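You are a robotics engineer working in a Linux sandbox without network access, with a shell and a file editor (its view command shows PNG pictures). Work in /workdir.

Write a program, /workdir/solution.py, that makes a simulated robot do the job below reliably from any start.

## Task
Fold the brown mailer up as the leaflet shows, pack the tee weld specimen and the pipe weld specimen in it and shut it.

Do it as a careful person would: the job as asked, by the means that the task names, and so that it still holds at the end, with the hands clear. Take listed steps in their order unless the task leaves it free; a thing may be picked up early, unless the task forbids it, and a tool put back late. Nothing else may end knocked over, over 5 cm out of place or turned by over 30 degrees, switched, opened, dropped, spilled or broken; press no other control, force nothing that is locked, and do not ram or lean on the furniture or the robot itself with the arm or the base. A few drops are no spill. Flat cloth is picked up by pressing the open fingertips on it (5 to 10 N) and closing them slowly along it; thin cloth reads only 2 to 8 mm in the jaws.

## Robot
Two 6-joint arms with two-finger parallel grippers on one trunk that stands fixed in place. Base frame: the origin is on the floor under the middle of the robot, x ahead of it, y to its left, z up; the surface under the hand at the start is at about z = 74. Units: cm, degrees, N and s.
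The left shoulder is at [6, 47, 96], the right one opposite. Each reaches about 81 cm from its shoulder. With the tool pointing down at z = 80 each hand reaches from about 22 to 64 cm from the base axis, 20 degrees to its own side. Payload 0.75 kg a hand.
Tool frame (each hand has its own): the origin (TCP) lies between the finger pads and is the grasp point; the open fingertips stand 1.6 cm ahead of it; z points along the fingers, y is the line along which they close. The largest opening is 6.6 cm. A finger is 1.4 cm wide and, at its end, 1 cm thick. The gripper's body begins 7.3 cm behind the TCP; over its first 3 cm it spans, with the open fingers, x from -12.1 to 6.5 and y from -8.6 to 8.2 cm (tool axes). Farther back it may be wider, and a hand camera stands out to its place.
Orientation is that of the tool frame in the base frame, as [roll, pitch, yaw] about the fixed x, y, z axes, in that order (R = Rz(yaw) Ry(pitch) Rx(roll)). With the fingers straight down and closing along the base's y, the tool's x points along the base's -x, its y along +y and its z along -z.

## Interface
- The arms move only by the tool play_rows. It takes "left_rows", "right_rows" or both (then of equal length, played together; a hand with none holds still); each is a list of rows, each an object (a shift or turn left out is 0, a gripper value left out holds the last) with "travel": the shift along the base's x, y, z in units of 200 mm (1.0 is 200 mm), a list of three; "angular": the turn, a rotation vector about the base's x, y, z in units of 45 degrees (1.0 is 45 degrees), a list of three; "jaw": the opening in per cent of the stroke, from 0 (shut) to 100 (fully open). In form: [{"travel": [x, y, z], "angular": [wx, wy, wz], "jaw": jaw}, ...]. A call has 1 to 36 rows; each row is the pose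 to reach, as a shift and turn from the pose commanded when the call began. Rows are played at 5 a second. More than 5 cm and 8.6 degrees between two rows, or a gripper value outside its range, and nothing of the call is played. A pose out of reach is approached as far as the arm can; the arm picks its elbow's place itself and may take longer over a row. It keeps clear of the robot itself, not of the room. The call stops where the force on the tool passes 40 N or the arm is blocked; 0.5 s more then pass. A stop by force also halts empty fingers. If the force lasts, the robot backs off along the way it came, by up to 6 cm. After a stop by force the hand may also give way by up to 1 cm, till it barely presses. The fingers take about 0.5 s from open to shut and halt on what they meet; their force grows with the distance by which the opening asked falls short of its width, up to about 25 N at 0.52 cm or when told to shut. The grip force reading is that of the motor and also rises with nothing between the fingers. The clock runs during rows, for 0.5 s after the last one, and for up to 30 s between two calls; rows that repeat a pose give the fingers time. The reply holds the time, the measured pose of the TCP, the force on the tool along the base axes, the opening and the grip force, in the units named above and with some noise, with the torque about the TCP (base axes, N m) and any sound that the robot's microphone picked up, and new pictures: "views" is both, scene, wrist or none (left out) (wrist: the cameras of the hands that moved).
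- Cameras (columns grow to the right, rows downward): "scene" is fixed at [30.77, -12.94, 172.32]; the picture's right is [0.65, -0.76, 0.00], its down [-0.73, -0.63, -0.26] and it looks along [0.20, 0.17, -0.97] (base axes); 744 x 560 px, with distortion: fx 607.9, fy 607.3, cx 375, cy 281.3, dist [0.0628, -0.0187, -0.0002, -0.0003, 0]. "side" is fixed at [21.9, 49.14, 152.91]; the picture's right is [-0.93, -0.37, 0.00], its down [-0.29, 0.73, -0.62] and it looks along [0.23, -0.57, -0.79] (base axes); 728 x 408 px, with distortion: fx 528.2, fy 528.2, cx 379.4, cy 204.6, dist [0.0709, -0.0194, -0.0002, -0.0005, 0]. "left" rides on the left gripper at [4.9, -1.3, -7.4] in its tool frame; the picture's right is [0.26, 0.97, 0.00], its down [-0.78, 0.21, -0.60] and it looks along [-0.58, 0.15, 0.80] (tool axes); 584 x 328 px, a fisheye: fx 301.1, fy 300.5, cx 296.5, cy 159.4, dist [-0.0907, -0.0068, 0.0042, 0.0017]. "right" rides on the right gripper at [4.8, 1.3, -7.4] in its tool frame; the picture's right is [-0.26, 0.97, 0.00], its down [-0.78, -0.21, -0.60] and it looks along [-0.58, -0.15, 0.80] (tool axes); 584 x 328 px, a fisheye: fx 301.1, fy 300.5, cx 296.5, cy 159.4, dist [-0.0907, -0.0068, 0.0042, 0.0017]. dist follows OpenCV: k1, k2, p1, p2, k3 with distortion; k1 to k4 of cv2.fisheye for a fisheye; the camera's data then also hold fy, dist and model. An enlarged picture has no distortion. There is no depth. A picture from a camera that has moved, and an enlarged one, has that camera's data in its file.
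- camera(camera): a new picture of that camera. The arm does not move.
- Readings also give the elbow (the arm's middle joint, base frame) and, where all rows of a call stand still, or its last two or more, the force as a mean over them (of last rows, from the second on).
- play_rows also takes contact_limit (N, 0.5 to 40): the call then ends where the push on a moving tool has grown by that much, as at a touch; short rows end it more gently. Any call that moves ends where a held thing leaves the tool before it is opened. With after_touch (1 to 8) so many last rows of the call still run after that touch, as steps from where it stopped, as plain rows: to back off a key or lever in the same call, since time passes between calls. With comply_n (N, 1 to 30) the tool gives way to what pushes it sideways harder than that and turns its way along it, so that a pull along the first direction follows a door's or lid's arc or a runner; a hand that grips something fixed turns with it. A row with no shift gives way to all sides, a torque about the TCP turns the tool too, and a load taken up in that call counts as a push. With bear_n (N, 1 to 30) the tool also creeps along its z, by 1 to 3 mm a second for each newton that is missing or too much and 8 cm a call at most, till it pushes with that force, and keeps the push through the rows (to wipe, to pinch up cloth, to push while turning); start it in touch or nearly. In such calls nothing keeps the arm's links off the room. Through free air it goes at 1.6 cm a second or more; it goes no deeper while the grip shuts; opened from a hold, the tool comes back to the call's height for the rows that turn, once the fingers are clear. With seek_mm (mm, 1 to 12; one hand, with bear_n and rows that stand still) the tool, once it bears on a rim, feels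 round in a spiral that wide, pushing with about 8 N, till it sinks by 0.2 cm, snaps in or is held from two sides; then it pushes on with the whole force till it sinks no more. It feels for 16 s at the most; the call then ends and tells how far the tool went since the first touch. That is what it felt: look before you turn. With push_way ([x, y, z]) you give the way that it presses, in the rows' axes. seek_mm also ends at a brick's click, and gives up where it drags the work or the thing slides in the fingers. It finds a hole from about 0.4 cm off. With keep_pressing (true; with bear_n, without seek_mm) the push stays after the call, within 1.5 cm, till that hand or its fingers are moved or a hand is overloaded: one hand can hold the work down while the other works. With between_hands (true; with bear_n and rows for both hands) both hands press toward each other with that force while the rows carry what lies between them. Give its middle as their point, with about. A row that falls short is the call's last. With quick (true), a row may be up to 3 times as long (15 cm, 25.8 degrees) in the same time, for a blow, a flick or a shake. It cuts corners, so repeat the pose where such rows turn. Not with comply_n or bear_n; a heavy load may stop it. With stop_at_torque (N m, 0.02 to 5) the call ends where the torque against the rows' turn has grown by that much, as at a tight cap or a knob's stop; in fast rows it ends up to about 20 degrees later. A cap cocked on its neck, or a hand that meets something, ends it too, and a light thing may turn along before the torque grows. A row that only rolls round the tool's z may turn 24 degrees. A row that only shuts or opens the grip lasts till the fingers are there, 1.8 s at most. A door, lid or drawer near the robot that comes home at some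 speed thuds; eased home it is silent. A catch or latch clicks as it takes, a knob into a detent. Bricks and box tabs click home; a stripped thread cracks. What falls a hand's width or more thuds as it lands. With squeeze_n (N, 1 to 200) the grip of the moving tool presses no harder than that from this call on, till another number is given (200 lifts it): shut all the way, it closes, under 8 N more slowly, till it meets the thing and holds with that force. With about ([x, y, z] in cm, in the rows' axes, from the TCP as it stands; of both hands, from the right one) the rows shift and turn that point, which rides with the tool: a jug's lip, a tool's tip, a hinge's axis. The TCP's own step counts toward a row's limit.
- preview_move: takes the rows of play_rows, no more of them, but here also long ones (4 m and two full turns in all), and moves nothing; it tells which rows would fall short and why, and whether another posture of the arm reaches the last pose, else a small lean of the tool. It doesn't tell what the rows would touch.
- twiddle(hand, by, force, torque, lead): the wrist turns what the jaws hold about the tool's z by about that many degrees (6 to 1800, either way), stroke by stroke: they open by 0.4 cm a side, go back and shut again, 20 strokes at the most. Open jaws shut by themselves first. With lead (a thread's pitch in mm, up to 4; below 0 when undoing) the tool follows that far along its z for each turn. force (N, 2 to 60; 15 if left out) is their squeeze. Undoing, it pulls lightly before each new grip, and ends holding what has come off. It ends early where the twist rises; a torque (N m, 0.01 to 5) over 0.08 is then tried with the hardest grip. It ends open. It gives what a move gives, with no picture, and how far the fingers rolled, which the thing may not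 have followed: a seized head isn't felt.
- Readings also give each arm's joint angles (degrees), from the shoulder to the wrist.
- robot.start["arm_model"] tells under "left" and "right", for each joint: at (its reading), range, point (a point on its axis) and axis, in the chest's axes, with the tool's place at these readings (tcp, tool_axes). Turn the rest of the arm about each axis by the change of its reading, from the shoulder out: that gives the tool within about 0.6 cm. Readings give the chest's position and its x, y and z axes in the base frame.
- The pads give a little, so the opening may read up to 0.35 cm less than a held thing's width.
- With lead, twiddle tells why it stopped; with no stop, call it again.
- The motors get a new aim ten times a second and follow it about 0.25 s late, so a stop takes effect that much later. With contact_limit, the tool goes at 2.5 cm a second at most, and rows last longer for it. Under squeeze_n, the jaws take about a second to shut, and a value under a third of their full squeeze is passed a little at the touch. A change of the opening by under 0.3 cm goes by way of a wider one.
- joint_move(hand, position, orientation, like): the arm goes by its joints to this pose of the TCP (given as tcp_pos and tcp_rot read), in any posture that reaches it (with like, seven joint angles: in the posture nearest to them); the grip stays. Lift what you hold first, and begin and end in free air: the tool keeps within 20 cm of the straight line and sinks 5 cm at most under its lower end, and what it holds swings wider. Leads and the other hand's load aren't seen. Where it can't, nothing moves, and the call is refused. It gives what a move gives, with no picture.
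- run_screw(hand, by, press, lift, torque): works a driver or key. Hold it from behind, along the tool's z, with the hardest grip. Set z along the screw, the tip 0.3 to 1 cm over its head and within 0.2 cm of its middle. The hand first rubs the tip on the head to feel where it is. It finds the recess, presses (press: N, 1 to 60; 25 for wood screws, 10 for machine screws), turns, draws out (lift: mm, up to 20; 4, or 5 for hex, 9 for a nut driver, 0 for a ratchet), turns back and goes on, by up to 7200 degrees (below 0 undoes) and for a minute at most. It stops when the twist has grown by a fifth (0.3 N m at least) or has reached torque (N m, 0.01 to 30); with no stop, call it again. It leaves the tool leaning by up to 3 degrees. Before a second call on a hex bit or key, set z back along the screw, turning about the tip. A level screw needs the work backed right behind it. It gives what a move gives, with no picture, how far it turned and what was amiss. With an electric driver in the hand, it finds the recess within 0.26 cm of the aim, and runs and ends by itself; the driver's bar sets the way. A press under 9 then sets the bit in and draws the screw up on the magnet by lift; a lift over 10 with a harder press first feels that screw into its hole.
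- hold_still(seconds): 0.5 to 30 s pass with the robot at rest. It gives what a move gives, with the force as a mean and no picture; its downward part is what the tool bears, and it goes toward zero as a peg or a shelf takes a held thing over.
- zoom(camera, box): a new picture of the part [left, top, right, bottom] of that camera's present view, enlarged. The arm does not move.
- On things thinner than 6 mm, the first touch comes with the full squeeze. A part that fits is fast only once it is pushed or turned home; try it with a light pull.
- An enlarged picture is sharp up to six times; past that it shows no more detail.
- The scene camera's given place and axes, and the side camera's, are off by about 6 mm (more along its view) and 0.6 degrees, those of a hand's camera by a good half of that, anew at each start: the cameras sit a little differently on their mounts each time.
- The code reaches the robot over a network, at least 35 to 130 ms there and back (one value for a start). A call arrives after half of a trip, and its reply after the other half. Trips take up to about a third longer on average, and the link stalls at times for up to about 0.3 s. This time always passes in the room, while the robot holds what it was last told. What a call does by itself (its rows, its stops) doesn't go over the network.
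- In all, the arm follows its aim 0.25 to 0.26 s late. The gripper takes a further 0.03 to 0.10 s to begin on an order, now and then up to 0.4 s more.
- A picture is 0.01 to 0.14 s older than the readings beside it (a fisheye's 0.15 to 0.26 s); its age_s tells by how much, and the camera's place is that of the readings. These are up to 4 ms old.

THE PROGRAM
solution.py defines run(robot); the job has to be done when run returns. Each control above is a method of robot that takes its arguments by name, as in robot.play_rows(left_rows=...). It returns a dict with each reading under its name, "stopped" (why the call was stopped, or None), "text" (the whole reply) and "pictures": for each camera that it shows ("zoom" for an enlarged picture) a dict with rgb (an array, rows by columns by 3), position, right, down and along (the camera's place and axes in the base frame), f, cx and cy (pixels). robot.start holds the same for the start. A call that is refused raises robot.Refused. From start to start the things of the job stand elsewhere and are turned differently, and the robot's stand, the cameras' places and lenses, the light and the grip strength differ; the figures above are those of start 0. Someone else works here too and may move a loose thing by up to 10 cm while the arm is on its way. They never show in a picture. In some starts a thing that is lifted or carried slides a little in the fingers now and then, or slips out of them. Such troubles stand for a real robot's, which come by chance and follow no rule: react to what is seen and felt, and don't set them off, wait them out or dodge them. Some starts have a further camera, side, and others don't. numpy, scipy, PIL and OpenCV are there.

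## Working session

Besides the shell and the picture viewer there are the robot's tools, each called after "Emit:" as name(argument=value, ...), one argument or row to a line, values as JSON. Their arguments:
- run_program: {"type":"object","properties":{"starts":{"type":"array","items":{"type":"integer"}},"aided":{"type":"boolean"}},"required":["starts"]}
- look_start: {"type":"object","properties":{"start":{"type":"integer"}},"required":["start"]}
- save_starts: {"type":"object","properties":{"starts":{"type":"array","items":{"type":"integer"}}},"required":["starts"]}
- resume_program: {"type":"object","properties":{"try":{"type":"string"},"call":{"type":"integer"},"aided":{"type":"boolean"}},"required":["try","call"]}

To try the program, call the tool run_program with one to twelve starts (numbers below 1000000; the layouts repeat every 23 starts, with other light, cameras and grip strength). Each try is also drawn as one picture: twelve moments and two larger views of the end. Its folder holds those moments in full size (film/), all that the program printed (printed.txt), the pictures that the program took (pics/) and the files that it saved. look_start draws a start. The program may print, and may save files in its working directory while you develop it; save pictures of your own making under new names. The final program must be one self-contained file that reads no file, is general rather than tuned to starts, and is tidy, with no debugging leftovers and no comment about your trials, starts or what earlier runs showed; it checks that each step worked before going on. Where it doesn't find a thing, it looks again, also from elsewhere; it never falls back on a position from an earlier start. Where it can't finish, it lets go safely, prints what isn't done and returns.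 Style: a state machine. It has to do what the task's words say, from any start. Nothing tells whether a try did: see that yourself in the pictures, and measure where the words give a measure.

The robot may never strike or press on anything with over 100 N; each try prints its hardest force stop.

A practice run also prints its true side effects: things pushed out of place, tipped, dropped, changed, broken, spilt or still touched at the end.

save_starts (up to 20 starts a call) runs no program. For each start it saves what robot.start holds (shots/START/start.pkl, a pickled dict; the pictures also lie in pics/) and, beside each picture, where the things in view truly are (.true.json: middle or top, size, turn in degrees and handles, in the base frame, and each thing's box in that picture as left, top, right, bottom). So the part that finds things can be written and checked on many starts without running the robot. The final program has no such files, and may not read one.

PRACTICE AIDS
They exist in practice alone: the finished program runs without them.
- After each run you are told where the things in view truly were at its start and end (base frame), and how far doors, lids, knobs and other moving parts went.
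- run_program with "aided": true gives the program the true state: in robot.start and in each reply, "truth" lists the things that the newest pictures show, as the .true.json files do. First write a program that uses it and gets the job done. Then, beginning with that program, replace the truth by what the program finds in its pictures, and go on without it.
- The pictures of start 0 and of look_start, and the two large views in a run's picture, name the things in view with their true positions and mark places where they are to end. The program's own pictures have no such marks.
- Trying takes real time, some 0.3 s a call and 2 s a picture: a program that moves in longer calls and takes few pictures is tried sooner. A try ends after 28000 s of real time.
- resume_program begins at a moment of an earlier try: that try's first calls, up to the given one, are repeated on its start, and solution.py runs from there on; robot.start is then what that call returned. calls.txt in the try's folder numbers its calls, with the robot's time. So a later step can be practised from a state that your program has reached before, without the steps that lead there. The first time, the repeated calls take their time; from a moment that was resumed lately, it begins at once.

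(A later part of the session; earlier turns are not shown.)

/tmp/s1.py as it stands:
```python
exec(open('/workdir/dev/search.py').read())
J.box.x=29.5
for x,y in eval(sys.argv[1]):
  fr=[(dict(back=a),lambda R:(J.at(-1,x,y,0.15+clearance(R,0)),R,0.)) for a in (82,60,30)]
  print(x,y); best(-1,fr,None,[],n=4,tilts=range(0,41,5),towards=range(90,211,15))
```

```bash
cd /workdir && cat dev/see.py dev/cali.py dev/dbg.py dev/dj.py dev/mk.py dev/l.sh
```

```text
# ---------------------------------------------------------------- seeing the flat blank

def colours(view):
    """Adds to a view how brown and how bright each pixel is, the table being white."""
    image = cv2.GaussianBlur(view.rgb.astype(np.float32), (0, 0), 0.7)
    small = image[::4, ::4].reshape(-1, 3)
    small = small[(small.max(1) < 252) & (small.min(1) > 20)]
    blue = small[:, 2]
    white = np.median(small[blue >= np.percentile(blue, 88)], 0)
    image = image / white
    view.light = image.mean(2)
    view.brown = (image[..., 0] - image[..., 2]) / (image[..., 0] + image[..., 2] + 0.25)
    card = view.brown[view.brown > 0.1]
    view.brown /= np.median(card) if len(card) > 300 else 0.22
    return view


class Box:
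    """The mailer's place on the table and the angle of each crease."""

    def __init__(self, x, y, yaw, angles=None):
        self.x, self.y, self.yaw = x, y, yaw
        self.angles = dict.fromkeys(NAMES[1:], 0.0) if angles is None else dict(angles)

    def copy(self):
        return Box(self.x, self.y, self.yaw, self.angles)

    @property
    def R(self):
        return rot(Z, self.yaw)

    @property
    def origin(self):
        return vec(self.x, self.y, TABLE)

    def world(self, *p):
        return self.origin + np.asarray(p[0] if len(p) == 1 else p, float) @ self.R.T

    def local(self, p):
        return (p - self.origin) @ self.R


def table_grid(step, x=(0, 90), y=(-60, 60)):
    xs, ys = np.arange(*x, step), np.arange(*y, step)
    return np.stack(np.broadcast_arrays(xs[:, None], ys[None], TABLE), -1)


def find_blank(view, yaws=range(-180, 180, 3)):
    """The flat blank's best place in a view, and the share of it that was seen."""
    step, half = 0.6, 48
    grid = table_grid(step, (-10, 95), (-65, 65))
    pixels = view.project(grid)
    seen = view.inside(pixels) & ((grid - view.position) @ view.axes[:, 2] > 1)
    card = (seen & (sample(view.brown, pixels) > 0.55)).astype(np.float32)
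    table = (seen & (card == 0) & (sample(view.light, pixels) > 0.55)).astype(np.float32)
    best = (-np.inf, None)
    for yaw in yaws:
        shape = np.zeros((2 * half + 1,) * 2, np.uint8)
        for panel in PANELS.values():
            corners = np.array(panel[3]) @ rot(Z, yaw)[:2, :2].T / step + half
            cv2.fillPoly(shape, [np.round(corners[:, ::-1] * 8).astype(np.int32)], 1, shift=3)
        ring = (cv2.dilate(shape, np.ones((7, 7), np.uint8)) - shape).astype(np.float32)
        shape = shape.astype(np.float32)
        score = (cv2.matchTemplate(card, shape - ring, cv2.TM_CCORR) - cv2.matchTemplate(table, shape, cv2.TM_CCORR))
        i, j = np.unravel_index(score.argmax(), score.shape)
        best = max(best, (score[i, j] / shape.sum(), (*grid[i + half, j + half, :2], yaw)))
    return Box(*best[1]), best[0]


RIM = flat_rim(0.45)


def image_normals(view, points, tangents, outward):
    pixels = view.project(points)
    t = view.project(points + 0.1 * tangents) - pixels
    n = np.c_[t[:, 1], -t[:, 0]] / np.maximum(np.linalg.norm(t, axis=1), 1e-6)[:, None]
    flip = ((view.project(points + 0.1 * outward) - pixels) * n).sum(1) < 0
    return pixels, np.where(flip[:, None], -n, n)


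def find_rim(view, pixels, normals, reach):
    """Along each normal, the step from card to table: its distance and whether it is clear."""
    s = np.arange(-reach - 4, reach + 4.01, 0.5)
    line = pixels[:, None] + s[None, :, None] * normals[:, None]
    brown = sample(view.brown, line)
    card = np.clip(brown, 0, 1)
    table = np.clip((sample(view.light, line) - 0.4) / 0.2, 0, 1) * (1 - card)

    def mean(a, lo, hi):
        c = np.cumsum(np.pad(a, ((0, 0), (1, 0))), 1)
        i = np.arange(8, len(s) - 8)
        return (c[:, i + hi] - c[:, i + lo]) / (hi - lo)

    clear = np.minimum(mean(card, -8, -3), mean(table, 3, 8))
    score = clear + 0.5 * (mean(card, -3, 0) - mean(card, 1, 4)) - 0.1 * np.abs(s[8:-8]) / reach
    i = score.argmax(1)
    window = np.take_along_axis(brown, (i + 8)[:, None] + np.arange(-5, 6), 1)
    share = np.clip((window - window[:, -1:]) / np.maximum(window[:, :1] - window[:, -1:], 1e-3), 0, 1)
    ok = (clear[np.arange(len(i)), i] > 0.55) & view.inside(pixels, 5)
    return s[8:-8][i] + 0.5 * (share.sum(1) - 5.5), ok


def pixel_slopes(view, points, normals):
    """Pixels along each normal per cm that the point moves along x, y and z."""
    here = view.project(points)
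    return np.stack([((view.project(points + 0.01 * e) - here) * normals).sum(1) * 100 for e in EYE], 1)


def locate_camera(view, box, reaches=(24, 16, 10, 6, 4, 3, 3)):
    """Moves the view's camera so that the flat blank fits; returns what that tells (information matrix)."""
    points, outward = box.world(RIM[0] + 0.1 * Z), RIM[1] @ box.R.T
    tangents = np.cross(Z, outward)
    for reach in reaches:
        pixels, normals = image_normals(view, points, tangents, outward)
        distance, ok = find_rim(view, pixels, normals, reach)
        if ok.sum() < 50:
            return None
        slopes = pixel_slopes(view, points[ok], normals[ok])
        J = -np.c_[slopes, np.cross(points[ok] - view.position, slopes)]
        span = np.linalg.norm(view.position - box.origin)
        damping = np.diag([1, 1, 1, span ** 2, span ** 2, span ** 2]) * (reach / span) ** 2
        step, scale = np.zeros(6), max(0.5, reach / 4)
        for _ in range(6):
            w = 1 / (1 + ((distance[ok] - J @ step) / scale) ** 2)
            information = J.T @ (w[:, None] * J)
            step = np.linalg.solve(information + damping, J.T @ (w * distance[ok]))
        view.position, view.axes = view.position + step[:3], rot_of(step[3:]) @ view.axes
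    view.misfit = np.median(np.abs(distance[ok] - J @ step))
    view.count = ok.sum()
    return information / 2.0 ** 2 if view.misfit < 0.6 else None


# ---------------------------------------------------------------- calibration of the arms on the flat blank


def tool(spin, tilt=0.0, toward=0.0):
    """Tool axes: the gripper's overhang points to the azimuth spin, the fingers lean by tilt toward an azimuth."""
    return rot(vec(sind(toward), -cosd(toward), 0), tilt) @ rot(Z, spin) @ DOWN


class Shot:
    """A hand camera's picture together with the arm's readings."""

    def __init__(self, arm, picture):
        self.arm, self.q, self.R = arm, arm.q.copy(), arm.read[1]
        self.view = colours(View(picture))
        self.read = (self.view.position.copy(), self.view.axes.copy())
        self.view.position, self.view.axes = self.camera(arm.offset, arm.mount)

    def camera(self, offset, mount):
        D, t = self.arm.correction(self.q, offset)
        position = self.read[0] + self.R @ mount[:3]
        return D @ position + t, D @ rot_of(self.R @ np.radians(mount[3:])) @ self.read[1]

    def measure(self, box, search):
        """Finds where the camera truly was against the flat blank."""
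        view = self.view
        if search:
            seen, share = find_blank(view, box.yaw + np.arange(-9, 10, 3))
            if share < 0.15 or np.linalg.norm(seen.origin - box.origin) > 9:
                return False
            D = box.R @ seen.R.T
            view.position, view.axes = box.origin + D @ (view.position - seen.origin), D @ view.axes
        information = locate_camera(view, box)
        if information is None:
            return False
        _, _, axes, points = self.arm.chain(self.q)
        play = np.r_[np.cross(axes, view.position - points).T, axes.T] * np.radians([.08, .08, .1, .2, .2, .25])
        spread = np.linalg.inv(information + 1e-3 * np.eye(6)) + play @ play.T
        self.whiten = np.linalg.inv(np.linalg.cholesky(spread))
        self.against = (box.local(view.position), box.R.T @ view.axes)
        return True

    def misfit(self, offset, mount, box):
        position, axes = self.camera(offset, mount)
        return self.whiten @ np.r_[box.world(self.against[0]) - position, rotvec(box.R @ self.against[1] @ axes.T)]


def fit_arms(arms, groups):
    """Fits joint offsets, camera mounts and the blank's places to the shots. groups: [(box, shots)]."""
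    spread = np.array(([1.0, 1.5, 1.5, 2.0, 2.5, 2.5] + [0.3] * 3 + [0.3] * 3) * 2 + [5, 5, 5] * len(groups))
    start = np.concatenate([np.r_[a.offset, a.mount] for a in arms] + [[b.x, b.y, b.yaw] for b, _ in groups])
    prior = np.r_[np.zeros(24), start[24:]]

    def residuals(x):
        out = [(x - prior) / spread]
        for g, (_, shots) in enumerate(groups):
            box = Box(*x[24 + 3 * g:27 + 3 * g])
            for shot in shots:
                i = 12 * arms.index(shot.arm)
                r = shot.misfit(x[i:i + 6], x[i + 6:i + 12], box)
                out.append(r / (1 + r @ r / 25) ** 0.25)
        return np.concatenate(out)

    fit = least_squares(residuals, start, x_scale=spread, ftol=1e-4, max_nfev=25)
    for i, arm in enumerate(arms):
        arm.offset, arm.mount = fit.x[12 * i:12 * i + 6], fit.x[12 * i + 6:12 * i + 12]
        arm.aim = arm.chain(arm.aim_q)[:2]
    for g, (box, _) in enumerate(groups):
        box.x, box.y, box.yaw = fit.x[24 + 3 * g:27 + 3 * g]
    return fit


import pickle, traceback
np.set_printoptions(precision=2, suppress=True, linewidth=190)
LOG = open('log.txt', 'w')
_print = print
def log(*a):
    LOG.write(' '.join(str(x) for x in a) + '\n'); LOG.flush()
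SHORT = {'front wall': 'front', 'back wall': 'back', 'lid': 'lid', 'tuck flap': 'tuck'}
for _n, _s in (('right', 'R'), ('left', 'L')):
    SHORT.update({_n + ' front ear': 'fear' + _s, _n + ' back ear': 'bear' + _s, _n + ' lid wing': 'wing' + _s,
                  _n + ' outer wall': 'outer' + _s, _n + ' wall top': 'top' + _s, _n + ' inner wall': 'inner' + _s})
def truth(reply):
    out = {}
    for t in reply.get('truth', []):
        n = t['name'].replace('brown mailer', '').strip()
        if t['name'] == 'brown mailer': out['box'] = (*t['centre'], t['yaw'], t['tilt'])
        elif n in SHORT and 'now' in t: out[SHORT[n]] = t['now']
        elif 'specimen' in n: out[n.split()[0]] = (*t['centre'], t['yaw'], t['tilt'])
    return out
def tstr(reply):
    t = truth(reply)
    return str(t.get('box')) + ' ' + ' '.join('%s=%.0f' % (k, t[k]) for k in NAMES if k in t and abs(t[k]) > 1.5)


import os
TAG = ['']; LATEST = {}
class DevJob(Job):
    nlook = 0
    def note(self, *a):
        a = [list(np.round(list(x), 2)) if hasattr(x, '__iter__') and not isinstance(x, str) else round(x, 2) if isinstance(x, float) else x for x in a]
        o = ' '.join(str(x).replace('np.float64', '') for x in a) + ' t%.0f #%d ' % (self.reply['clock'], self.robot.n)
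        for arm in self.arms.values():
            if arm.pose()[0][2] < 100 and abs(self.box.local(arm.pose()[0])[0]) < 26 and self.moved.get(arm.name, True) :
                o += '%s%s e%s F%s g%.1f ' % (arm.name[0], self.box.local(arm.pose()[0]), arm.error() @ self.box.R, np.round(vec(*self.reply[arm.name + '_ft_force']) @ self.box.R).astype(int), arm.gap)
        self.moved = dict(left=False, right=False)
        log(o + '| ' + tstr(self.reply))
    moved = {}
    def play(self, steps, **k):
        for a in steps: self.moved[a.name] = True
        if 'MOCK' in globals() and self.box: MOCK.boxes[MOCK.n + 1] = self.box.copy()
        return super().play(steps, **k)
    def true_box(self, reply):
        t = LATEST
        if 'MOCK' in globals(): MOCK.box = self.box.copy(); return
        g = self.gauge
        p = g[0] @ vec(*t['box'][:3]) + g[1]
        self.box.x, self.box.y, self.box.yaw = p[0], p[1], t['box'][3] + g[2]
        for k in NAMES:
            if k in t: self.box.angles[k] = t[k]
    def calibrate(self):
        super().calibrate()
        t = truth(self.seen)['box']; d = self.box.yaw - t[3]; D = rot(Z, d)
        self.gauge = (D, self.box.origin - D @ vec(t[0], t[1], 74), d)
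        log('cal', [(a.offset, a.mount) for a in self.arms.values()], self.box.origin, self.box.yaw, t)
    def look_pose(self, s):
        return self.at(s, 22, -4.5, 19), self.facing(s, 160, 25, 160), OPEN
    def look(self):
        if 'MOCK' in globals(): MOCK.box = self.box.copy()
        self.move({self.hand(s): [self.look_pose(s)] for s in (1, -1)})
        self.wait(0.7)
        rec = dict(expect=self.box.copy().__dict__, views=[], truth={})
        for arm in self.arms.values():
            sh = Shot(arm, self.picture(arm.name)); sh.view.light = sh.view.brown = None
            rec['views'].append(sh.view.__dict__); rec['truth'].update(truth(self.seen)); self.true_box(self.seen)
        v = View(self.robot.start['pictures']['scene']) if 'scene' in self.robot.start['pictures'] else self.scene0
        self.scene0 = v
        c = v.project(self.box.world(0, 3, 4)); r = 30 * v.f[0] / np.linalg.norm(self.box.origin - v.position)
        z = self.robot.zoom(camera='scene', box=[int(max(0, c[0] - r)), int(max(0, c[1] - r)), int(min(v.w, c[0] + r)), int(min(v.h, c[1] + r))])
        rec['views'].append(View(z['pictures']['zoom']).__dict__); rec['truth'].update(truth(z)); self.true_box(z)
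        rec['box'] = self.box.copy().__dict__; rec['latest'] = dict(LATEST)
        pickle.dump(rec, open('look%03d.pkl' % self.robot.n, 'wb'))
        log('LOOK #%d' % self.robot.n, rec['truth'].get('box'), ' '.join('%s=%.0f' % (k, v) for k, v in self.box.angles.items() if abs(v) > 1.5))
    def peek(self):
        if 'MOCK' in globals(): return
        self.true_box(self.robot.camera(camera='scene')); log('PEEK', LATEST['box'], ' '.join('%s=%.0f' % (k, v) for k, v in self.box.angles.items() if abs(v) > 1.5))
    def setang(self, **k): self.box.angles.update(k)
    def save(self, name):
        d = {k: v for k, v in self.__dict__.items() if k not in ('robot', 'reply', 'seen', 'arms', 'left', 'right', 'box')}
        pickle.dump((self.robot.n, {k: (v.__dict__, 'View') if isinstance(v, View) else v for k, v in d.items()}, {h: a.__dict__ for h, a in self.arms.items()}, self.box and self.box.__dict__), open('state_%s.pkl' % name, 'wb'))
        log('== done', name, 'call', self.robot.n, 't', self.reply['clock'])

class Counter:
    def __init__(self, robot): self.r = robot; self.n = 0; self.start = robot.start; self.Refused = robot.Refused
    def __getattr__(self, k):
        def f(**a):
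            out = getattr(self.r, k)(**a); self.n += 1; LATEST.update(truth(out))
            if out.get('stopped') or 'out of reach' in out.get('text', ''): log('!! #%d' % self.n, out.get('stopped'), [l for l in out['text'].split('\n') if 'reach' in l], '\n', {k: v for k, v in out.items() if 'force' in k or 'joint' in k or 'torque' in k})
            for l in out.get('text', '').split('\n'):
                if any(w in l.lower() for w in ('sound', 'click', 'thud', 'heard', 'microphone')): log('   sound #%d' % self.n, l[:150], [k for k in out if 'sound' in k])
            return out
        return f

def run(robot):
    robot = Counter(robot)
    try:
        if RESUME:
            import base64, zlib
            n, d, arms, box = pickle.loads(zlib.decompress(base64.b64decode(RESUME)))
            job = DevJob.__new__(DevJob); job.robot = robot; robot.n = n; job.arms = {}
            for k, v in d.items():
                if isinstance(v, tuple) and len(v) == 2 and isinstance(v[1], str) and v[1] == 'View': o = View.__new__(View); o.__dict__ = v[0]; v = o
                setattr(job, k, v)
            for h in HANDS: job.arms[h] = Arm.__new__(Arm); job.arms[h].__dict__ = arms[h]
            job.left, job.right = job.arms['left'], job.arms['right']
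            job.box = Box(0, 0, 0); job.box.__dict__ = box; job.reply = dict(clock=0)
            if 'MOCK' in globals():
                for h, a in job.arms.items(): MOCK.cmd[h] = a.order; MOCK.q[h] = a.q; MOCK.n = n; MOCK.jaw[h] = a.jaw; a.offset = a.offset * 0; a.aim_q = a.solve(*a.aim); MOCK.q[h] = a.aim_q; MOCK.cmd[h] = a.order = a.aim
        else:
            job = DevJob(robot)
        for step in STEPS:
            TAG[0] = step
            eval('job.' + step + ('' if '(' in step else '()')); job.save(step.replace('(', '_').replace(')', '').replace(',', '_'))
    except Exception:
        log(traceback.format_exc()[-900:])
"""mk.py [RUNDIR:STATE] step... -> solution.py (dev build)"""
import sys,glob,pickle,base64,zlib,ast,os
os.chdir('/workdir'); a=sys.argv[1:]; res=''
if ':' in a[0]:
    r,st=a.pop(0).split(':'); d=sorted(glob.glob(f'runs/{r}*'))[0]; D=pickle.load(open(f'{d}/state_{st}.pkl','rb'))
    def strip(x):
        if isinstance(x,dict): return {k:(None if k in('rgb','light','brown') else strip(v)) for k,v in x.items()}
        if isinstance(x,tuple): return tuple(strip(v) for v in x)
        return x
    D=strip(D); res=base64.b64encode(zlib.compress(pickle.dumps(D))).decode(); print('resume',os.path.basename(d),'call',D[0])
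parts=[p for p in 'geo arm see cali fit items task task2 task3 dbg dj'.split() if os.path.exists(f'dev/{p}.py')]
s=''.join(open(f'dev/{p}.py').read() for p in parts)+f'\nRESUME={res!r}\nSTEPS={a!r}\n'; ast.parse(s); open('solution.py','w').write(s)
#!/bin/bash
d=$(ls -d /workdir/runs/${1:-*}* | tail -1); echo $d; cut -c1-${2:-210} $d/log.txt
```

```bash
cd /workdir && cat dev/mock.py dev/search.py dev/mont.py dev/t_look.py; cat w/s1.py; ls runs | tail -30
```

```text
"""Kinematic stand-in: python3 dev/mock.py START  (runs solution.py in w/mock)"""
import sys,os,pickle,json,copy
os.makedirs('/workdir/w/mock',exist_ok=True); os.chdir('/workdir/w/mock')
G={'__name__':'sol'}; exec(compile(open('/workdir/solution.py').read(),'solution.py','exec'),G); globals().update({k:v for k,v in G.items() if not k.startswith('__')})
class Refused(Exception): pass
class Mock:
    Refused=Refused
    def __init__(s,st):
        s.start=pickle.load(open(f'/workdir/shots/{st}/start.pkl','rb')); s.t=0; s.n=0; s.np=0
        s.things=json.load(open(f'/workdir/shots/{st}/pics/000_scene.true.json'))['things']; s.start['truth']=s.things
        t=[t for t in s.things if t['name']=='brown mailer'][0]; s.box=Box(*t['centre'][:2],t['yaw'])
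        s.a={h:Arm(h,s.start) for h in HANDS}; s.cmd={h:a.read for h,a in s.a.items()}; s.q={h:a.q.copy() for h,a in s.a.items()}; s.jaw={h:6.6 for h in HANDS}
        s.mount={}
        for h,a in s.a.items():
            v=View(s.start['pictures'][h]); p,R=a.read; s.mount[h]=((v.position-p)@R,R.T@v.axes)
        s.trace=[]; s.boxes={}
    def reply(s,text=''):
        r=dict(stopped=None,text=text,clock=s.t,pictures={},truth=s.things); s.n+=1
        for h,a in s.a.items():
            p,R=a.chain(s.q[h])[:2]; p[2]=max(p[2],74.0+1.0*abs(R[2,1])*(1+s.jaw[h]/2)+0.7*abs(R[2,0]))
            r.update({h+'_tcp_pos':list(p-1.6*R[:,2]),h+'_tcp_rot':list(Rotation.from_matrix(R).as_euler('xyz',degrees=True)),h+'_joint angles':list(np.insert(s.q[h],2,0)),h+'_finger_gap':s.jaw[h],h+'_ft_force':[0,0,0],h+'_gripper_force':0})
        return r
    def joint_move(s,hand,position,orientation,like=None):
        R=from_euler(orientation); p=vec(*position)+1.6*R[:,2]; q=s.a[hand].solve(p,R,vec(*like)[JOINTS],0)
        assert q is not None; s.q[hand]=q; s.cmd[hand]=(p,R); s.t+=2; return s.reply()
    def play_rows(s,left_rows=None,right_rows=None,views=None,**k):
        json.dumps([left_rows,right_rows,k]); out={}
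        for h,rows in (('left',left_rows),('right',right_rows)):
            if rows is None: continue
            assert 1<=len(rows)<=36; p0,R0=s.cmd[h]; p0=p0-1.6*R0[:,2]; pl,Rl=p0,R0; out[h]=[]
            for r in rows:
                p=p0+20*vec(*r['travel']); R=rot_of(np.radians(45*vec(*r['angular'])))@R0
                assert np.linalg.norm(p-pl)<=5 and np.degrees(np.linalg.norm(rotvec(R@Rl.T)))<=8.6,'row too long'; pl,Rl=p,R
                q=s.a[h].solve(p+1.6*R[:,2],R,s.q[h],0); assert q is not None,('reach',h,p); s.q[h]=q; s.jaw[h]=r['jaw']*.066; s.cmd[h]=(p+1.6*R[:,2],R); out[h].append((*s.cmd[h],s.jaw[h],q))
        assert len({len(v) for v in out.values()})==1
        n=len(next(iter(out.values())))
        for i in range(n): s.trace.append({h:out[h][i] if h in out else (*s.cmd[h],s.jaw[h],s.q[h]) for h in HANDS}|{'tag':G.get('TAG',[''])[0],'call':s.n+1})
        s.t+=0.5+0.2*n; r=s.reply()
        if views in('wrist','both'): r['pictures']={h:s.pic(h) for h in out}
        return r
    def hold_still(s,seconds): s.t+=seconds; return s.reply()
    def pic(s,cam,box=None):
        p=dict(s.start['pictures'][cam]); s.np+=1
        if cam in HANDS:
            t,R=s.a[cam].chain(s.q[cam])[:2]; ax=R@s.mount[cam][1]; p.update(position=t+R@s.mount[cam][0],right=ax[:,0],down=ax[:,1],along=ax[:,2])
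        if box is not None:
            k=744/(box[2]-box[0]); p=dict(p,f=p['f']*k,fy=None,cx=(p['cx']-box[0])*k,cy=(p['cy']-box[1])*k,dist=None,model=None,rgb=np.zeros((int((box[3]-box[1])*k),744,3),np.uint8))
        v=View(p); im=np.full_like(p['rgb'],200); pl=placements(s.box.angles)
        for n in NAMES:
            P=s.box.world(edge_points(PANELS[n][3],0.1)[0]@pl[n][0].T+pl[n][1]); cv2.fillPoly(im,[np.round(np.clip(v.project(P),-3e3,3e3)*16).astype(np.int32)],(190,150,100),cv2.LINE_AA,4)
        p['rgb']=im; return p
    def camera(s,camera): s.n+=1; return dict(pictures={camera:s.pic(camera)},text='',truth=s.things)
    def zoom(s,camera,box): s.n+=1; return dict(pictures={'zoom':s.pic(camera,box)},text='',truth=s.things)
G['Arm'].order_for=lambda self,q,way: self.chain(q-self.offset)[:2]
m=Mock(int(sys.argv[1])); G['MOCK']=m; G['run'](m); print('calls',m.n,'pictures',m.np,'time',round(m.t))
if os.path.exists('/workdir/dev/clear.py'): exec(open('/workdir/dev/clear.py').read())
import pickle,sys,os
for _p in 'geo arm see cali task task2 task3 grip'.split():
    if os.path.exists(f'/workdir/dev/{_p}.py'): exec(open(f'/workdir/dev/{_p}.py').read()) if _p not in('task','task2','task3') else None
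exec(''.join(open(f'/workdir/dev/{p}.py').read() for p in('task','task2','task3') if os.path.exists(f'/workdir/dev/{p}.py')))
np.set_printoptions(precision=1,suppress=True,linewidth=200)
from scipy.spatial import ConvexHull
from functools import lru_cache
class _R: start=pickle.load(open('/workdir/shots/0/start.pkl','rb'))
J=Job(_R); J.box=Box(35,0,-90)
@lru_cache(None)
def hulls(jaw,side):
    o={}
    for n,B in gripper_boxes(jaw,side).items():
        H=ConvexHull(B); pts=np.concatenate([B]+[B[i]+(B[j]-B[i])*np.linspace(0,1,4)[1:-1,None] for i in range(len(B)) for j in range(i)])
        o[n]=(np.unique(H.equations.round(4),axis=0),pts,B)
    return o
PP={}
for n in NAMES:
    g=np.stack(np.meshgrid(np.arange(-22,22,1.),np.arange(-12,27,1.),[0]),-1).reshape(-1,3); PP[n]=np.r_[g[within(PANELS[n][3],g)],edge_points(PANELS[n][3],.6)[0]]
def cloud(angles,touch=()):
    pl=placements({**J.box.angles,**angles}); W={n:J.box.world(PP[n]@pl[n][0].T+pl[n][1]) for n in NAMES}
    W={n:p for n,p in W.items() if p[:,2].max()>74.5}; lab=np.concatenate([[n]*len(p) for n,p in W.items()])
    return np.concatenate(list(W.values())),lab,np.isin(lab,touch)
def clear(s,pose,C,O=None):
    tip,R,jaw=pose; P,lab,touch=C; L=((P-tip)@R); near=np.abs(L).max(1)<24; best=(9,'')
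    if O is not None: LO=(O-tip)@R
    for part,(E,pts,B) in hulls(round(jaw,1),-s).items():
        w=tip+B@R.T; d=(L@E[:,:3].T+E[:,3]).max(1); t=part[:3]
        d=d+np.where(touch,{'tip':3,'roo':1.0}.get(t,0),{'tip':.4}.get(t,0)); i=d.argmin()
        best=min(best,(d[i],t+'/'+lab[i]),(np.maximum(w[:,0]-16,w[:,2]-83).min()-2,t+'/trunk'))
        if t!='tip': best=min(best,(w[:,2].min()-74+(t=='roo'),t+'/table'))
        if O is not None: best=min(best,((LO@E[:,:3].T+E[:,3]).max(1).min()-1.5,t+'/other'))
    return best
def others(s,pose):
    return None if pose is None else np.concatenate([pose[0]+p@pose[1].T for _,p,_ in hulls(round(pose[2],1),s).values()])
def best(s,frames,other=None,touch=(),spins=range(-45,300,15),tilts=range(0,71,10),towards=range(-180,180,15),n=6,cap=2.0):
    """frames: [(angles, R -> (tip,R,jaw))]"""
    Cs=[cloud(a,touch) for a,_ in frames]; O=others(s,other); res=[]; arm=J.hand(s)
    for tl in tilts:
        for tw in (towards if tl else [0]):
            for sp in spins:
                R=J.facing(s,sp,tl,tw); c=(9,'')
                for k,((a,f),C) in enumerate(zip(frames,Cs)):
                    d=clear(s,f(R),C,O); c=min(c,(d[0],d[1]+'@%d'%k))
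                    if c[0]<-0.3: break
                else: res.append((min(c[0],cap),c[1],sp,tl,tw))
    res.sort(key=lambda r:(-round(r[0],1),r[3])); out=0
    for c,why,sp,tl,tw in res:
        R=J.facing(s,sp,tl,tw); qs=[arm.solve(*f(R)[:2],HOME,5) for _,f in (frames[0],frames[len(frames)//2],frames[-1])]
        if any(q is None for q in qs) or min(q[4] for q in qs)<18: continue
        print('  %.1f %s spin %d tilt %d toward %d q2 %.0f q5 %.0f q6 %.0f'%(c,why,sp,tl,tw,max(q[1] for q in qs),min(q[4] for q in qs),qs[0][5])); out+=1
        if out>=n: break
    if not out: print('  none of',len(res))
def check(s,poses,other=None,touch=()):
    O=others(s,other)
    for a,p in poses:
        q=J.hand(s).solve(*p[:2],HOME,3); c=clear(s,p,cloud(a,touch),O)
        print('  ',{k:round(v) for k,v in a.items()},J.box.local(p[0]),'%.1f %s'%c,None if q is None else np.round(q[[1,4,5]]))
import sys,glob,cv2,numpy as np,os
# mont.py RUN cols width names...
def rd(run):
    ds=sorted(glob.glob('/workdir/runs/*'))
    return ds[int(run)] if run.startswith('-') else [d for d in ds if int(os.path.basename(d).split('_')[0])==int(run)][0]
d=rd(sys.argv[1]); cols=int(sys.argv[2]); W=int(sys.argv[3])
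fs=[f for n in sys.argv[4:] for f in sorted(glob.glob(f'{d}/{n}.png')+glob.glob(f'{d}/{n}.jpg'))]
ims=[]
for f in fs:
    im=cv2.imread(f); im=cv2.resize(im,(W,int(im.shape[0]*W/im.shape[1])),interpolation=cv2.INTER_AREA)
    cv2.putText(im,os.path.basename(f)[:-4],(4,16),0,0.55,(0,0,255),2); ims.append(im)
rows=[]
for i in range(0,len(ims),cols):
    r=ims[i:i+cols]; Hh=max(x.shape[0] for x in r)
    r=[np.pad(x,((0,Hh-x.shape[0]),(0,0),(0,0))) for x in r]
    r+= [np.zeros_like(r[0])]*(cols-len(r)); rows.append(np.hstack(r))
cv2.imwrite('/workdir/w/a.png',np.vstack(rows)); print(d,len(fs))
import sys,pickle,glob,cv2,numpy as np
fs=sorted(glob.glob(f'/workdir/runs/{sys.argv[1]}*/look*.pkl')); f=fs[int(sys.argv[2])] if len(sys.argv)>2 else fs[-1]
r=pickle.load(open(f,'rb')); v=[x['rgb'] for x in r['views']]
a=np.vstack(v[:2]); b=cv2.resize(v[2],(int(v[2].shape[1]*a.shape[0]/v[2].shape[0]),a.shape[0]))
cv2.imwrite('/workdir/w/a.png',np.hstack([a,b])[...,::-1]); print(f,[x.shape for x in v])
exec(open('/workdir/dev/search.py').read())
J.box=Box(36.5,0,-90); J.box.angles.update(front=88,back=80,bearR=78,fearR=80,outerR=50,topR=5,innerR=5,bearL=90,fearL=90,outerL=90,topL=60,innerL=118)
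hold=(J.at(-1,9,-2,1.5),J.leaning(8,J.facing(-1,270,0,180)),0.9)
def Q(back):
    def f(R):
        p,n=J.on('bearR',1,EAR_X+3.2,HALF_Y+4.95,back=back); return p+clearance(R,0)*Z,R,0
    return ({'back':back},f)
best(1,[Q(74),Q(82),Q(92)],hold,('bearR',),spins=range(-105,300,15),tilts=(10,20,30,40),towards=range(60,166,15),n=12,cap=4)
015_start19
015_start22
015_start8
016_start1
016_start14
016_start19
016_start8
017_start14
018_start14
019_start14
020_start14
021_start14
022_start14
023_start14
024_start14
025_start14
026_start14
027_start14
028_start14
029_start14
030_start14
031_start14
032_start14
033_start14
034_start14
035_start14
036_start14
037_start14
038_start14
039_start14
```

```bash
cd /workdir && dev/l.sh "" 260; ls runs/039_start14 runs/039_start14/film; cat dev/grip.py dev/clear.py
```

```text
/workdir/runs/039_start14
lifted t465 #233 l[-24.21  -2.17   1.4 ] e[-0.05 -0.17 -0.09] F[-2 -5  6] g0.0 r[ 5.87 -5.53  2.98] e[-0.08 -0.    0.1 ] F[-10   6  -6] g0.2 | (37.1, 0.4, 75.8, -89.0, 10) front=80 back=84 fearR=75 bearR=55 wingR=3 outerR=10
lowered t468 #235 l[-20.18  -2.12   1.11] e[-0.02 -0.12 -0.09] F[-2 -6  5] g0.0 r[ 5.57 -5.61  2.29] e[ 0.07 -0.01  0.05] F[ 8 -5  3] g0.2 | (37.3, 0.3, 74.2, -91.0, 0) front=78 back=84 fearR=75 bearR=55 fearL=73 bearL=70 outerL=9 topL=4 innerL=4
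outerL 35 t470 #236 l[-18.78  -2.05   5.3 ] e[-0.09 -0.05 -0.2 ] F[-1 -2 -8] g0.0 | (37.2, 0.3, 74.2, -91.0, 0) front=78 back=83 fearR=75 bearR=55 fearL=73 bearL=70 outerL=26 topL=8 innerL=7
outerL 60 t473 #237 l[-15.78  -1.8    8.28] e[-0.28  0.2  -0.15] F[-2  1 -8] g0.0 | (37.3, 0.3, 74.2, -91.0, 0) front=78 back=77 fearR=75 bearR=55 fearL=77 bearL=76 outerL=51 topL=8 innerL=7
outerL 75 t475 #238 l[-13.38  -1.61   9.45] e[-0.24  0.39 -0.  ] F[-6 -6  1] g0.0 | (37.2, 0.4, 74.2, -90.0, 0) front=78 back=75 fearR=75 bearR=55 fearL=83 bearL=82 outerL=67 topL=8 innerL=7
outerL 90 t477 #239 l[-10.59  -1.59   9.9 ] e[-0.21  0.41  0.05] F[-7 -6  2] g0.0 | (37.2, 0.4, 74.2, -90.0, 1) front=79 back=75 fearR=75 bearR=55 fearL=88 bearL=87 outerL=83 topL=7 innerL=6
upright t479 #240 r[ 5.66 -5.14  2.36] e[0.16 0.   0.07] F[ 9 -6  4] g0.2 | (37.2, 0.3, 74.2, -90.0, 0) front=90 back=75 fearR=75 bearR=55 fearL=89 bearL=87 outerL=84 topL=6 innerL=5
roll 45 t482 #241 l[-9.34 -1.56  8.53] e[-0.08  0.36  0.21] F[-7 -5  5] g3.6 | (37.3, 0.2, 74.1, -90.0, 0) front=90 back=75 fearR=75 bearR=55 fearL=90 bearL=90 outerL=90 topL=26 innerL=13
roll 85 t485 #242 l[-8.31 -1.55  6.51] e[-0.02  0.35  0.23] F[-7 -4  4] g5.0 | (37.3, 0.2, 74.1, -90.0, 0) front=90 back=76 fearR=75 bearR=55 fearL=90 bearL=94 outerL=90 topL=65 innerL=14
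!! #243 stopped in row 22 (left hand): the held thing left the tool; the commanded pose is now the measured one [] 
 {'left_ft_force': [-1.8, 0.8, -0.6], 'left_torque': [-0.48, -0.26, -0.12], 'left_gripper_force': 6.4, 'left_joint angles': [55.0, 38.6, 0.0, 89.6, -11.4, 50.2, -118.3], 'right_ft_force': [-3.3, -3.8, 0.0], 'right_torque': [0.34, -0.26, 0.01], 'right_gripper_f
roll 172 t493 #245 l[-8.4  -1.79  1.83] e[0.34 0.21 0.65] F[ 1  0 11] g1.8 | (37.4, 0.2, 74.2, -90.0, 0) front=90 back=77 fearR=75 bearR=55 fearL=90 bearL=89 outerL=90 topL=56 innerL=113
home t495 #246 l[-8.71 -1.68  1.56] e[0.32 0.32 0.69] F[-3 -3 11] g0.9 | (37.4, 0.1, 74.2, -90.0, 0) front=90 back=77 fearR=75 bearR=55 fearL=90 bearL=90 outerL=90 topL=57 innerL=122
pinched t497 #247 l[-8.72 -1.68  1.55] e[0.31 0.32 0.68] F[-3 -2 11] g0.9 | (37.4, 0.1, 74.2, -90.0, 0) front=90 back=78 fearR=75 bearR=55 fearL=90 bearL=90 outerL=90 topL=57 innerL=122
let go t499 #248 l[-9.02 -3.    8.84] e[0.   0.11 0.04] F[-1  2 -6] g2.5 | (37.2, 0.4, 74.3, -90.0, 1) front=90 back=78 fearR=75 bearR=55 fearL=86 bearL=77 outerL=50 topL=37 innerL=70
== done roll_side_-1 call 248 t 498.6
runs/039_start14:
calls.txt
film
film.png
log.txt
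printed.txt
solution.py
state_roll_side_-1.pkl

runs/039_start14/film:
00_458s.png
01_458s.png
02_458s.png
03_485s.png
04_485s.png
05_485s.png
06_485s.png
07_485s.png
08_485s.png
09_499s.png
10_499s.png
11_499s.png
def gripper_boxes(jaw, side):
    """tool frame, origin at the tip: list of 8-corner hexahedra"""
    def hexa(z0, x0, y0, z1, x1=None, y1=None):
        x1 = x1 or x0; y1 = y1 or y0
        return np.array([(x, y, z) for z, xs, ys in ((z0, x0, y0), (z1, x1, y1)) for x in xs for y in ys], float)
    out = {}
    for s in (1, -1):
        out['tip%+d' % s] = hexa(0, (-.7, .7), (s * jaw / 2, s * (jaw / 2 + 1.0)), -3.2, (-.9, .9), (s * jaw / 2, s * (jaw / 2 + 1.2)))
        out['root%+d' % s] = hexa(-3.2, (-.9, .9), (s * jaw / 2, s * (jaw / 2 + 1.2)), -8.9, (-2.8, 2.8), (s * jaw / 2, s * (jaw / 2 + 3.2)))
    out['rail'] = np.array([(x, y, z) for z in (-8.9, -11.5) for x, y in ((2.3, 8.6), (3.6, 2.5), (3.6, -2.5), (2.3, -8.6), (-2.3, 8.6), (-3.6, 2.5), (-3.6, -2.5), (-2.3, -8.6))])
    out['fish'] = hexa(-8.9, (3, 6.5), (-1.3 * side - 1.3, -1.3 * side + 1.3), -11.5)
    out['bulky'] = hexa(-8.9, (-12.1, -6), (-2.4, 2.4), -15)
    out['motor'] = hexa(-11.5, (-3.3, 3.3), (-3.3, 3.3), -22)
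    return out
exec(open('/workdir/dev/grip.py').read())
from scipy.spatial import ConvexHull
from functools import lru_cache
@lru_cache(None)
def hulls(jaw,side):
    o={}
    for n,B in gripper_boxes(jaw,side).items():
        H=ConvexHull(B); pts=np.concatenate([B]+[B[i]+(B[j]-B[i])*np.linspace(0,1,6)[1:-1,None] for i in range(len(B)) for j in range(i)])
        o[n]=(np.unique(H.equations.round(4),axis=0),pts,B)
    return o
PP={}
for n in NAMES:
    g=np.stack(np.meshgrid(np.arange(-22,22,.7),np.arange(-12,27,.7),[0]),-1).reshape(-1,3); PP[n]=np.r_[g[within(PANELS[n][3],g)],edge_points(PANELS[n][3],.4)[0]]
best={}; calls={}
for r in m.trace: calls.setdefault(r['call'],[]).append(r)
for c,rows in calls.items():
    if rows[0]['tag'] in('survey','calibrate') or c not in m.boxes: continue
    b0=m.boxes[c]; b1=m.boxes.get(min([k for k in m.boxes if k>c],default=c))
    for i,r in enumerate(rows):
        f=(i+1)/len(rows); b=Box(b0.x+f*(b1.x-b0.x),b0.y+f*(b1.y-b0.y),b0.yaw+f*(b1.yaw-b0.yaw),{k:b0.angles[k]+f*(b1.angles[k]-b0.angles[k]) for k in b0.angles}); pl=placements(b.angles)
        W={n:b.world(PP[n]@pl[n][0].T+pl[n][1]) for n in NAMES}; W={n:p for n,p in W.items() if p[:,2].max()>74.5}
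        def rep(h,part,what,d,lim):
            k=(r['tag'],h[0],part.rstrip('+-1'),what)
            if d<lim and (k not in best or d<best[k][0]): best[k]=(d,c,f)
        for h in HANDS:
            rep(h,'q5','',r[h][3][4],22); rep(h,'q2lim','',70-r[h][3][1],5); tip,R,jaw=r[h][:3]; sd=1 if h=='left' else -1; Hs=hulls(round(jaw,1),sd)
            for part,(E,pts,B) in Hs.items():
                w=tip+B@R.T
                if part[:3]!='tip': rep(h,part,'table',w[:,2].min()-74,1.0)
                rep(h,part,'trunk',np.maximum(w[:,0]-16,w[:,2]-83).min(),2)
                for n,P in W.items(): rep(h,part,n,(((P-tip)@R)@E[:,:3].T+E[:,3]).max(1).min(),0.0 if part[:3]=='tip' else 0.6)
                if h=='left' and np.linalg.norm(tip-r['right'][0])<32:
                    t2,R2,j2=r['right'][:3]
                    for p2,(E2,pts2,_) in hulls(round(j2,1),-1).items(): rep(h,part,'r.'+p2.rstrip('+-1'),(((t2+pts2@R2.T-tip)@R)@E[:,:3].T+E[:,3]).max(1).min(),2.0)
last=None
for k,(d,c,f) in sorted(best.items(),key=lambda t:t[1][1:]):
    if k[0]!=last: print('\n'+k[0],end=': '); last=k[0]
    print('%s.%s/%s %.1f#%d(%.1f)'%(*k[1:],d,c,f),end='; ')
print()
```

View /workdir/start0/pics/000_scene.png

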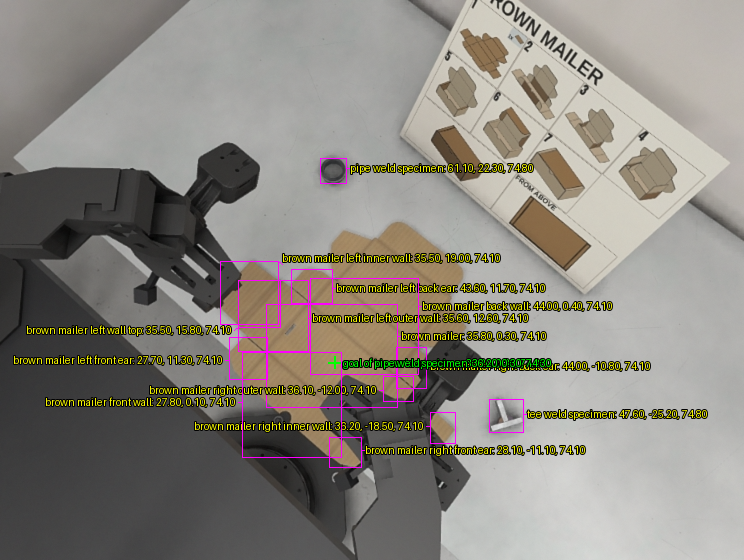

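```bash
cd /workdir && tail -1 runs/034*/solution.py; dev/l.sh 034 230; tail -1 runs/035*/solution.py
```

```text
STEPS=['rise(job.left,by=12)', 'look', 'hold_wall(-1,-2.6)', "fold_ear(1,'back')", "fold_ear(1,'front')", 'leave_wall(-1,-2.6)', 'look', 'hold_wall(1,-2.6)', "fold_ear(-1,'back')", "fold_ear(-1,'front')", 'leave_wall(1,-2.6)', 'look', 'hold_wall(1,5.5)', 'roll_side(-1)', 'leave_wall(1,5.5)', 'look']
/workdir/runs/034_start14
== done rise_job.left_by=12 call 169 t 317.7
LOOK #174 (36.4, 0.3, 74.1, -90.0, 0) front=88 back=88 bearR=-9 wingR=3 bearL=-9
== done look call 174 t 324.6
wall held t336 #178 l[ 2.75 -5.37  2.22] e[ 0.15 -0.08 -0.07] F[-10  -7   3] g0.2 r[21.68 -4.84 19.17] e[-0.12 -0.04  0.17] F[-2  4 -1] g6.6 | (36.3, 0.3, 74.2, -90.0, 0) front=86 back=85 bearR=-9 wingR=3 bearL=-9
== done hold_wall_-1_-2.6 call 178 t 336.4
bearR 45 t342 #180 r[12.39  3.96  3.16] e[0.29 0.5  0.01] F[ -2   9 -10] g0.0 | (36.2, 0.1, 74.2, -90.0, 0) front=86 back=94 bearR=31 wingR=3 bearL=-9
bearR 90 t343 #181 r[10.13  2.59  3.26] e[0.38 0.64 0.06] F[ -4   8 -10] g0.0 | (36.2, 0.2, 74.2, -90.0, 1) front=86 back=93 bearR=86 wingR=3 bearL=-9
bearR 128 t345 #182 r[8.8  3.47 3.14] e[ 1.3   1.23 -0.05] F[12 -5  8] g0.0 | (36.6, 0.9, 74.1, -87.0, 0) front=86 back=93 bearR=96 wingR=3 bearL=-9
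bearR 60 t354 #184 r[11.52  2.71  3.15] e[ 0.01 -0.06 -0.02] F[ 3 -7  6] g0.0 | (36.8, 0.6, 74.2, -89.0, 0) front=86 back=89 bearR=61 wingR=3 bearL=-9
let go t356 #185 r[19.76  0.2   8.11] e[-0.24  0.2   0.11] F[-3  6 -8] g0.0 | (36.7, 0.6, 74.2, -89.0, 0) front=86 back=86 bearR=55 wingR=3 bearL=-9
== done fold_ear_1_'back' call 185 t 355.5
fearR 45 t360 #187 r[12.15 -4.    3.18] e[ 0.06 -0.42 -0.02] F[ 6 -6  7] g0.0 | (36.7, 0.5, 74.2, -89.0, 0) front=86 back=86 fearR=33 bearR=55 wingR=3 bearL=-9
fearR 90 t362 #188 r[ 9.84 -2.29  3.2 ] e[ 0.13 -0.24 -0.11] F[ 6 -7  6] g0.0 | (36.7, 0.5, 74.1, -89.0, 0) front=86 back=86 fearR=84 bearR=55 wingR=3 bearL=-9
fearR 128 t363 #189 r[ 8.   -2.23  3.11] e[ 0.31 -0.04 -0.19] F[ 8 -5  5] g0.0 | (36.7, 0.5, 74.1, -89.0, 0) front=86 back=86 fearR=128 bearR=55 wingR=3 bearL=-9
fearR 60 t372 #191 r[11.   -2.65  3.47] e[-0.28  0.09  0.21] F[ -5   6 -10] g0.0 | (36.7, 0.5, 74.1, -89.0, 0) front=86 back=86 fearR=74 bearR=55 wingR=3 bearL=-9
let go t374 #192 r[19.83  0.27  8.19] e[-0.17  0.27  0.19] F[-4  6 -8] g0.0 | (36.7, 0.5, 74.1, -89.0, 0) front=86 back=86 fearR=74 bearR=55 wingR=3 bearL=-9
== done fold_ear_1_'front' call 192 t 373.6
wall left t376 #193 l[ 2.62 -5.35 14.03] e[ 0.02 -0.02 -0.05] F[11  5 -4] g3.9 | (36.7, 0.5, 74.1, -89.0, 0) front=85 back=86 fearR=74 bearR=55 wingR=3
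== done leave_wall_-1_-2.6 call 193 t 376.2
LOOK #198 (36.7, 0.5, 74.1, -89.0, 0) front=85 back=86 fearR=74 bearR=55 wingR=3 bearL=-9
== done look call 198 t 383.2
wall held t397 #204 l[-21.85  -4.33  19.14] e[0.03 0.09 0.14] F[ 4  4 -1] g6.6 r[-2.39 -5.24  2.21] e[ 0.21  0.06 -0.07] F[ 9 -5  1] g0.3 | (36.7, 0.5, 74.2, -89.0, 0) front=86 back=85 fearR=74 bearR=55 bearL=-9
== done hold_wall_1_-2.6 call 204 t 397.3
bearL 45 t402 #206 l[-12.41   4.06   3.18] e[-0.3   0.45 -0.04] F[ 1  9 -9] g0.0 | (36.6, 0.6, 74.2, -89.0, 0) front=86 back=90 fearR=74 bearR=55 bearL=33
bearL 90 t404 #207 l[-10.02   2.55   3.3 ] e[-0.26  0.47 -0.03] F[ 1  6 -8] g0.0 | (36.7, 0.6, 74.2, -89.0, 0) front=87 back=90 fearR=74 bearR=55 bearL=84
bearL 128 t406 #208 l[-7.92  2.71  3.19] e[-0.43  0.34 -0.11] F[-7 -5  6] g0.0 | (36.8, 0.4, 74.2, -90.0, 0) front=86 back=91 fearR=74 bearR=55 bearL=118
bearL 60 t415 #210 l[-11.45   2.85   3.22] e[ 0.07 -0.05 -0.05] F[-3 -6  4] g0.0 | (36.8, 0.4, 74.1, -90.0, 0) front=86 back=86 fearR=74 bearR=55 bearL=69
let go t416 #211 l[-19.92   0.21   8.01] e[0.08 0.21 0.01] F[ 3  6 -8] g0.0 | (36.8, 0.4, 74.1, -90.0, 0) front=86 back=86 fearR=74 bearR=55 bearL=69
== done fold_ear_-1_'back' call 211 t 416.3
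fearL 45 t420 #213 l[-12.16  -3.9    3.09] e[-0.07 -0.33 -0.12] F[-5 -6  6] g0.0 | (37.0, 0.3, 74.2, -91.0, 0) front=86 back=85 fearR=74 bearR=55 fearL=29 bearL=69
fearL 90 t422 #214 l[-9.98 -2.04  3.1 ] e[-0.28  0.02 -0.22] F[-5 -4  8] g0.0 | (37.1, 0.3, 74.1, -91.0, 0) front=86 back=85 fearR=74 bearR=55 fearL=75 bearL=69
fearL 128 t424 #215 l[-8.02 -2.1   3.13] e[-0.33  0.09 -0.17] F[-7 -5  5] g0.0 | (37.1, 0.3, 74.1, -91.0, 0) front=86 back=85 fearR=74 bearR=55 fearL=124 bearL=69
fearL 60 t433 #217 l[-11.09  -2.68   3.23] e[ 0.18  0.06 -0.03] F[  3   5 -10] g0.0 | (37.1, 0.3, 74.1, -90.0, 0) front=86 back=85 fearR=74 bearR=55 fearL=73 bearL=69
let go t434 #218 l[-19.92   0.16   8.05] e[0.08 0.16 0.05] F[ 3  6 -8] g0.0 | (37.1, 0.3, 74.1, -90.0, 0) front=86 back=85 fearR=74 bearR=55 fearL=73 bearL=69
== done fold_ear_-1_'front' call 218 t 434.4
wall left t437 #219 r[-2.46 -5.32 13.79] e[ 0.14  0.01 -0.29] F[-12   4  -3] g4.0 | (37.1, 0.3, 74.1, -90.0, 0) front=85 back=85 fearR=74 wingR=3 fearL=73 bearL=69
== done leave_wall_1_-2.6 call 219 t 437.0
LOOK #224 (37.1, 0.3, 74.1, -90.0, 0) front=85 back=85 fearR=74 bearR=55 wingR=3 fearL=73 bearL=69
== done look call 224 t 444.1
wall held t455 #228 l[-22.14  -5.25  19.07] e[-0.03  0.03  0.07] F[ 3  5 -2] g6.6 r[ 5.43 -5.31  2.28] e[-0.07 -0.02 -0.01] F[ 5 -5  2] g0.3 | (37.1, 0.3, 74.2, -90.0, 0) front=86 back=85 fearR=74 bearR=55 wingR=3 fearL=73 bearL=6
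== done hold_wall_1_5.5 call 228 t 455.2
lifted t460 #230 l[-24.11  -2.18   1.49] e[ 0.05 -0.18 -0.  ] F[-1 -5  5] g0.0 r[ 5.49 -5.41  7.02] e[-0.01 -0.11 -0.27] F[ 1  1 -8] g0.3 | (36.5, 0.2, 76.7, -91.0, 25) front=61 back=80 fearR=74 bearR=55 wingR=3 fearL=73
lowered t463 #232 l[-20.19  -2.1    1.12] e[-0.03 -0.1  -0.08] F[-2 -4  5] g0.0 r[ 5.4  -5.28  2.29] e[-0.1   0.01  0.21] F[10 -7  6] g0.3 | (37.1, 0.3, 74.2, -91.0, 0) front=89 back=78 fearR=74 bearR=55 fearL=73 bearL=69 outerL=9
outerL 35 t464 #233 l[-18.92  -1.98   5.18] e[-0.23  0.02 -0.32] F[ -1  -1 -10] g0.0 | (37.2, 0.5, 74.2, -90.0, 1) front=88 back=78 fearR=74 bearR=55 fearL=74 bearL=69 outerL=20 topL=14 innerL=12
outerL 60 t468 #234 l[-16.06  -1.74   8.6 ] e[-0.33  0.26 -0.22] F[ 0  2 -8] g0.0 | (37.2, 0.6, 74.3, -90.0, 1) front=88 back=78 fearR=74 bearR=55 fearL=77 bearL=69 outerL=27 topL=48 innerL=12
outerL 90 t471 #235 l[-10.4   -1.86  10.76] e[-0.01  0.14 -0.09] F[-7 -7  1] g0.0 | (37.2, 0.5, 74.2, -90.0, 0) front=89 back=78 fearR=74 bearR=55 fearL=73 bearL=69 outerL=7 topL=20
roll 45 t473 #236 l[-8.87 -1.83  8.92] e[ 0.02  0.08 -0.03] F[-7 -6  1] g4.3 | (37.2, 0.5, 74.2, -90.0, 0) front=89 back=78 fearR=74 bearR=55 fearL=73 bearL=69 outerL=7 topL=20
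roll 90 t476 #237 l[-7.74 -1.82  5.98] e[0.03 0.08 0.01] F[-9 -6  2] g5.4 | (37.2, 0.5, 74.2, -90.0, 0) front=89 back=78 fearR=74 bearR=55 fearL=73 bearL=69 outerL=7 topL=20
roll 120 t477 #238 l[-7.46 -1.8   4.18] e[-0.02  0.15 -0.06] F[-9 -7  3] g4.2 | (37.2, 0.5, 74.2, -90.0, 0) front=89 back=78 fearR=74 bearR=55 fearL=86 bearL=69 outerL=7 topL=20
roll 150 t478 #239 l[-8.04 -1.86  2.62] e[ 0.01  0.13 -0.07] F[-9 -6  2] g2.8 | (37.2, 0.5, 74.2, -90.0, 0) front=89 back=78 fearR=74 bearR=55 fearL=86 bearL=69 outerL=7 topL=20
roll 180 t480 #240 l[-8.83 -1.92  2.07] e[0.22 0.08 0.3 ] F[ 9  6 -3] g0.9 | (37.2, 0.5, 74.2, -90.0, 0) front=89 back=78 fearR=74 bearR=55 fearL=90 bearL=69 outerL=7 topL=20
pinched ]
right_elbow: [18.58, -29.02, 117.42]
left joints allow a turn about the tool's z of: [50.0, -290.0]
chest position: [0.0, 0.01, 95.99]
chest axes: [[1.0, 0.0, 0.0], [0.0, 1.0, 0.0], [0.0, 0.0, 1.0]] t482 #241 l[-9.08 -1.84  1.95] e[-0.03  0.16  0.18] F[ 7  7 -1] g0.2 | (37.3, 0.5, 74.2, -90.0, 0) front=89 back=78 fearR=74 bearR=55 fearL=90 bearL=69 outerL=7 topL=
let go t485 #242 l[-8.92 -3.03  9.64] e[ 0.13  0.08 -0.05] F[ 1  1 -6] g2.5 | (37.3, 0.5, 74.1, -90.0, 0) front=89 back=78 fearR=74 bearR=55 fearL=73 bearL=69 outerL=7 topL=20
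== done roll_side_-1 call 242 t 484.9
wall left t487 #243 r[ 5.32 -5.47 14.05] e[-0.18 -0.13 -0.03] F[-9  5 -4] g4.0 | (37.3, 0.5, 74.1, -90.0, 0) front=85 back=78 fearR=74 wingR=3 fearL=73 bearL=69 outerL=7 topL=20
== done leave_wall_1_5.5 call 243 t 487.3
LOOK #248 (37.3, 0.5, 74.1, -90.0, 0) front=85 back=78 fearR=74 bearR=55 wingR=3 fearL=73 bearL=69 outerL=7 topL=20
== done look call 248 t 494.3
STEPS=['look', 'hold_wall(1,5.5)', 'roll_side(-1)', 'leave_wall(1,5.5)']
```

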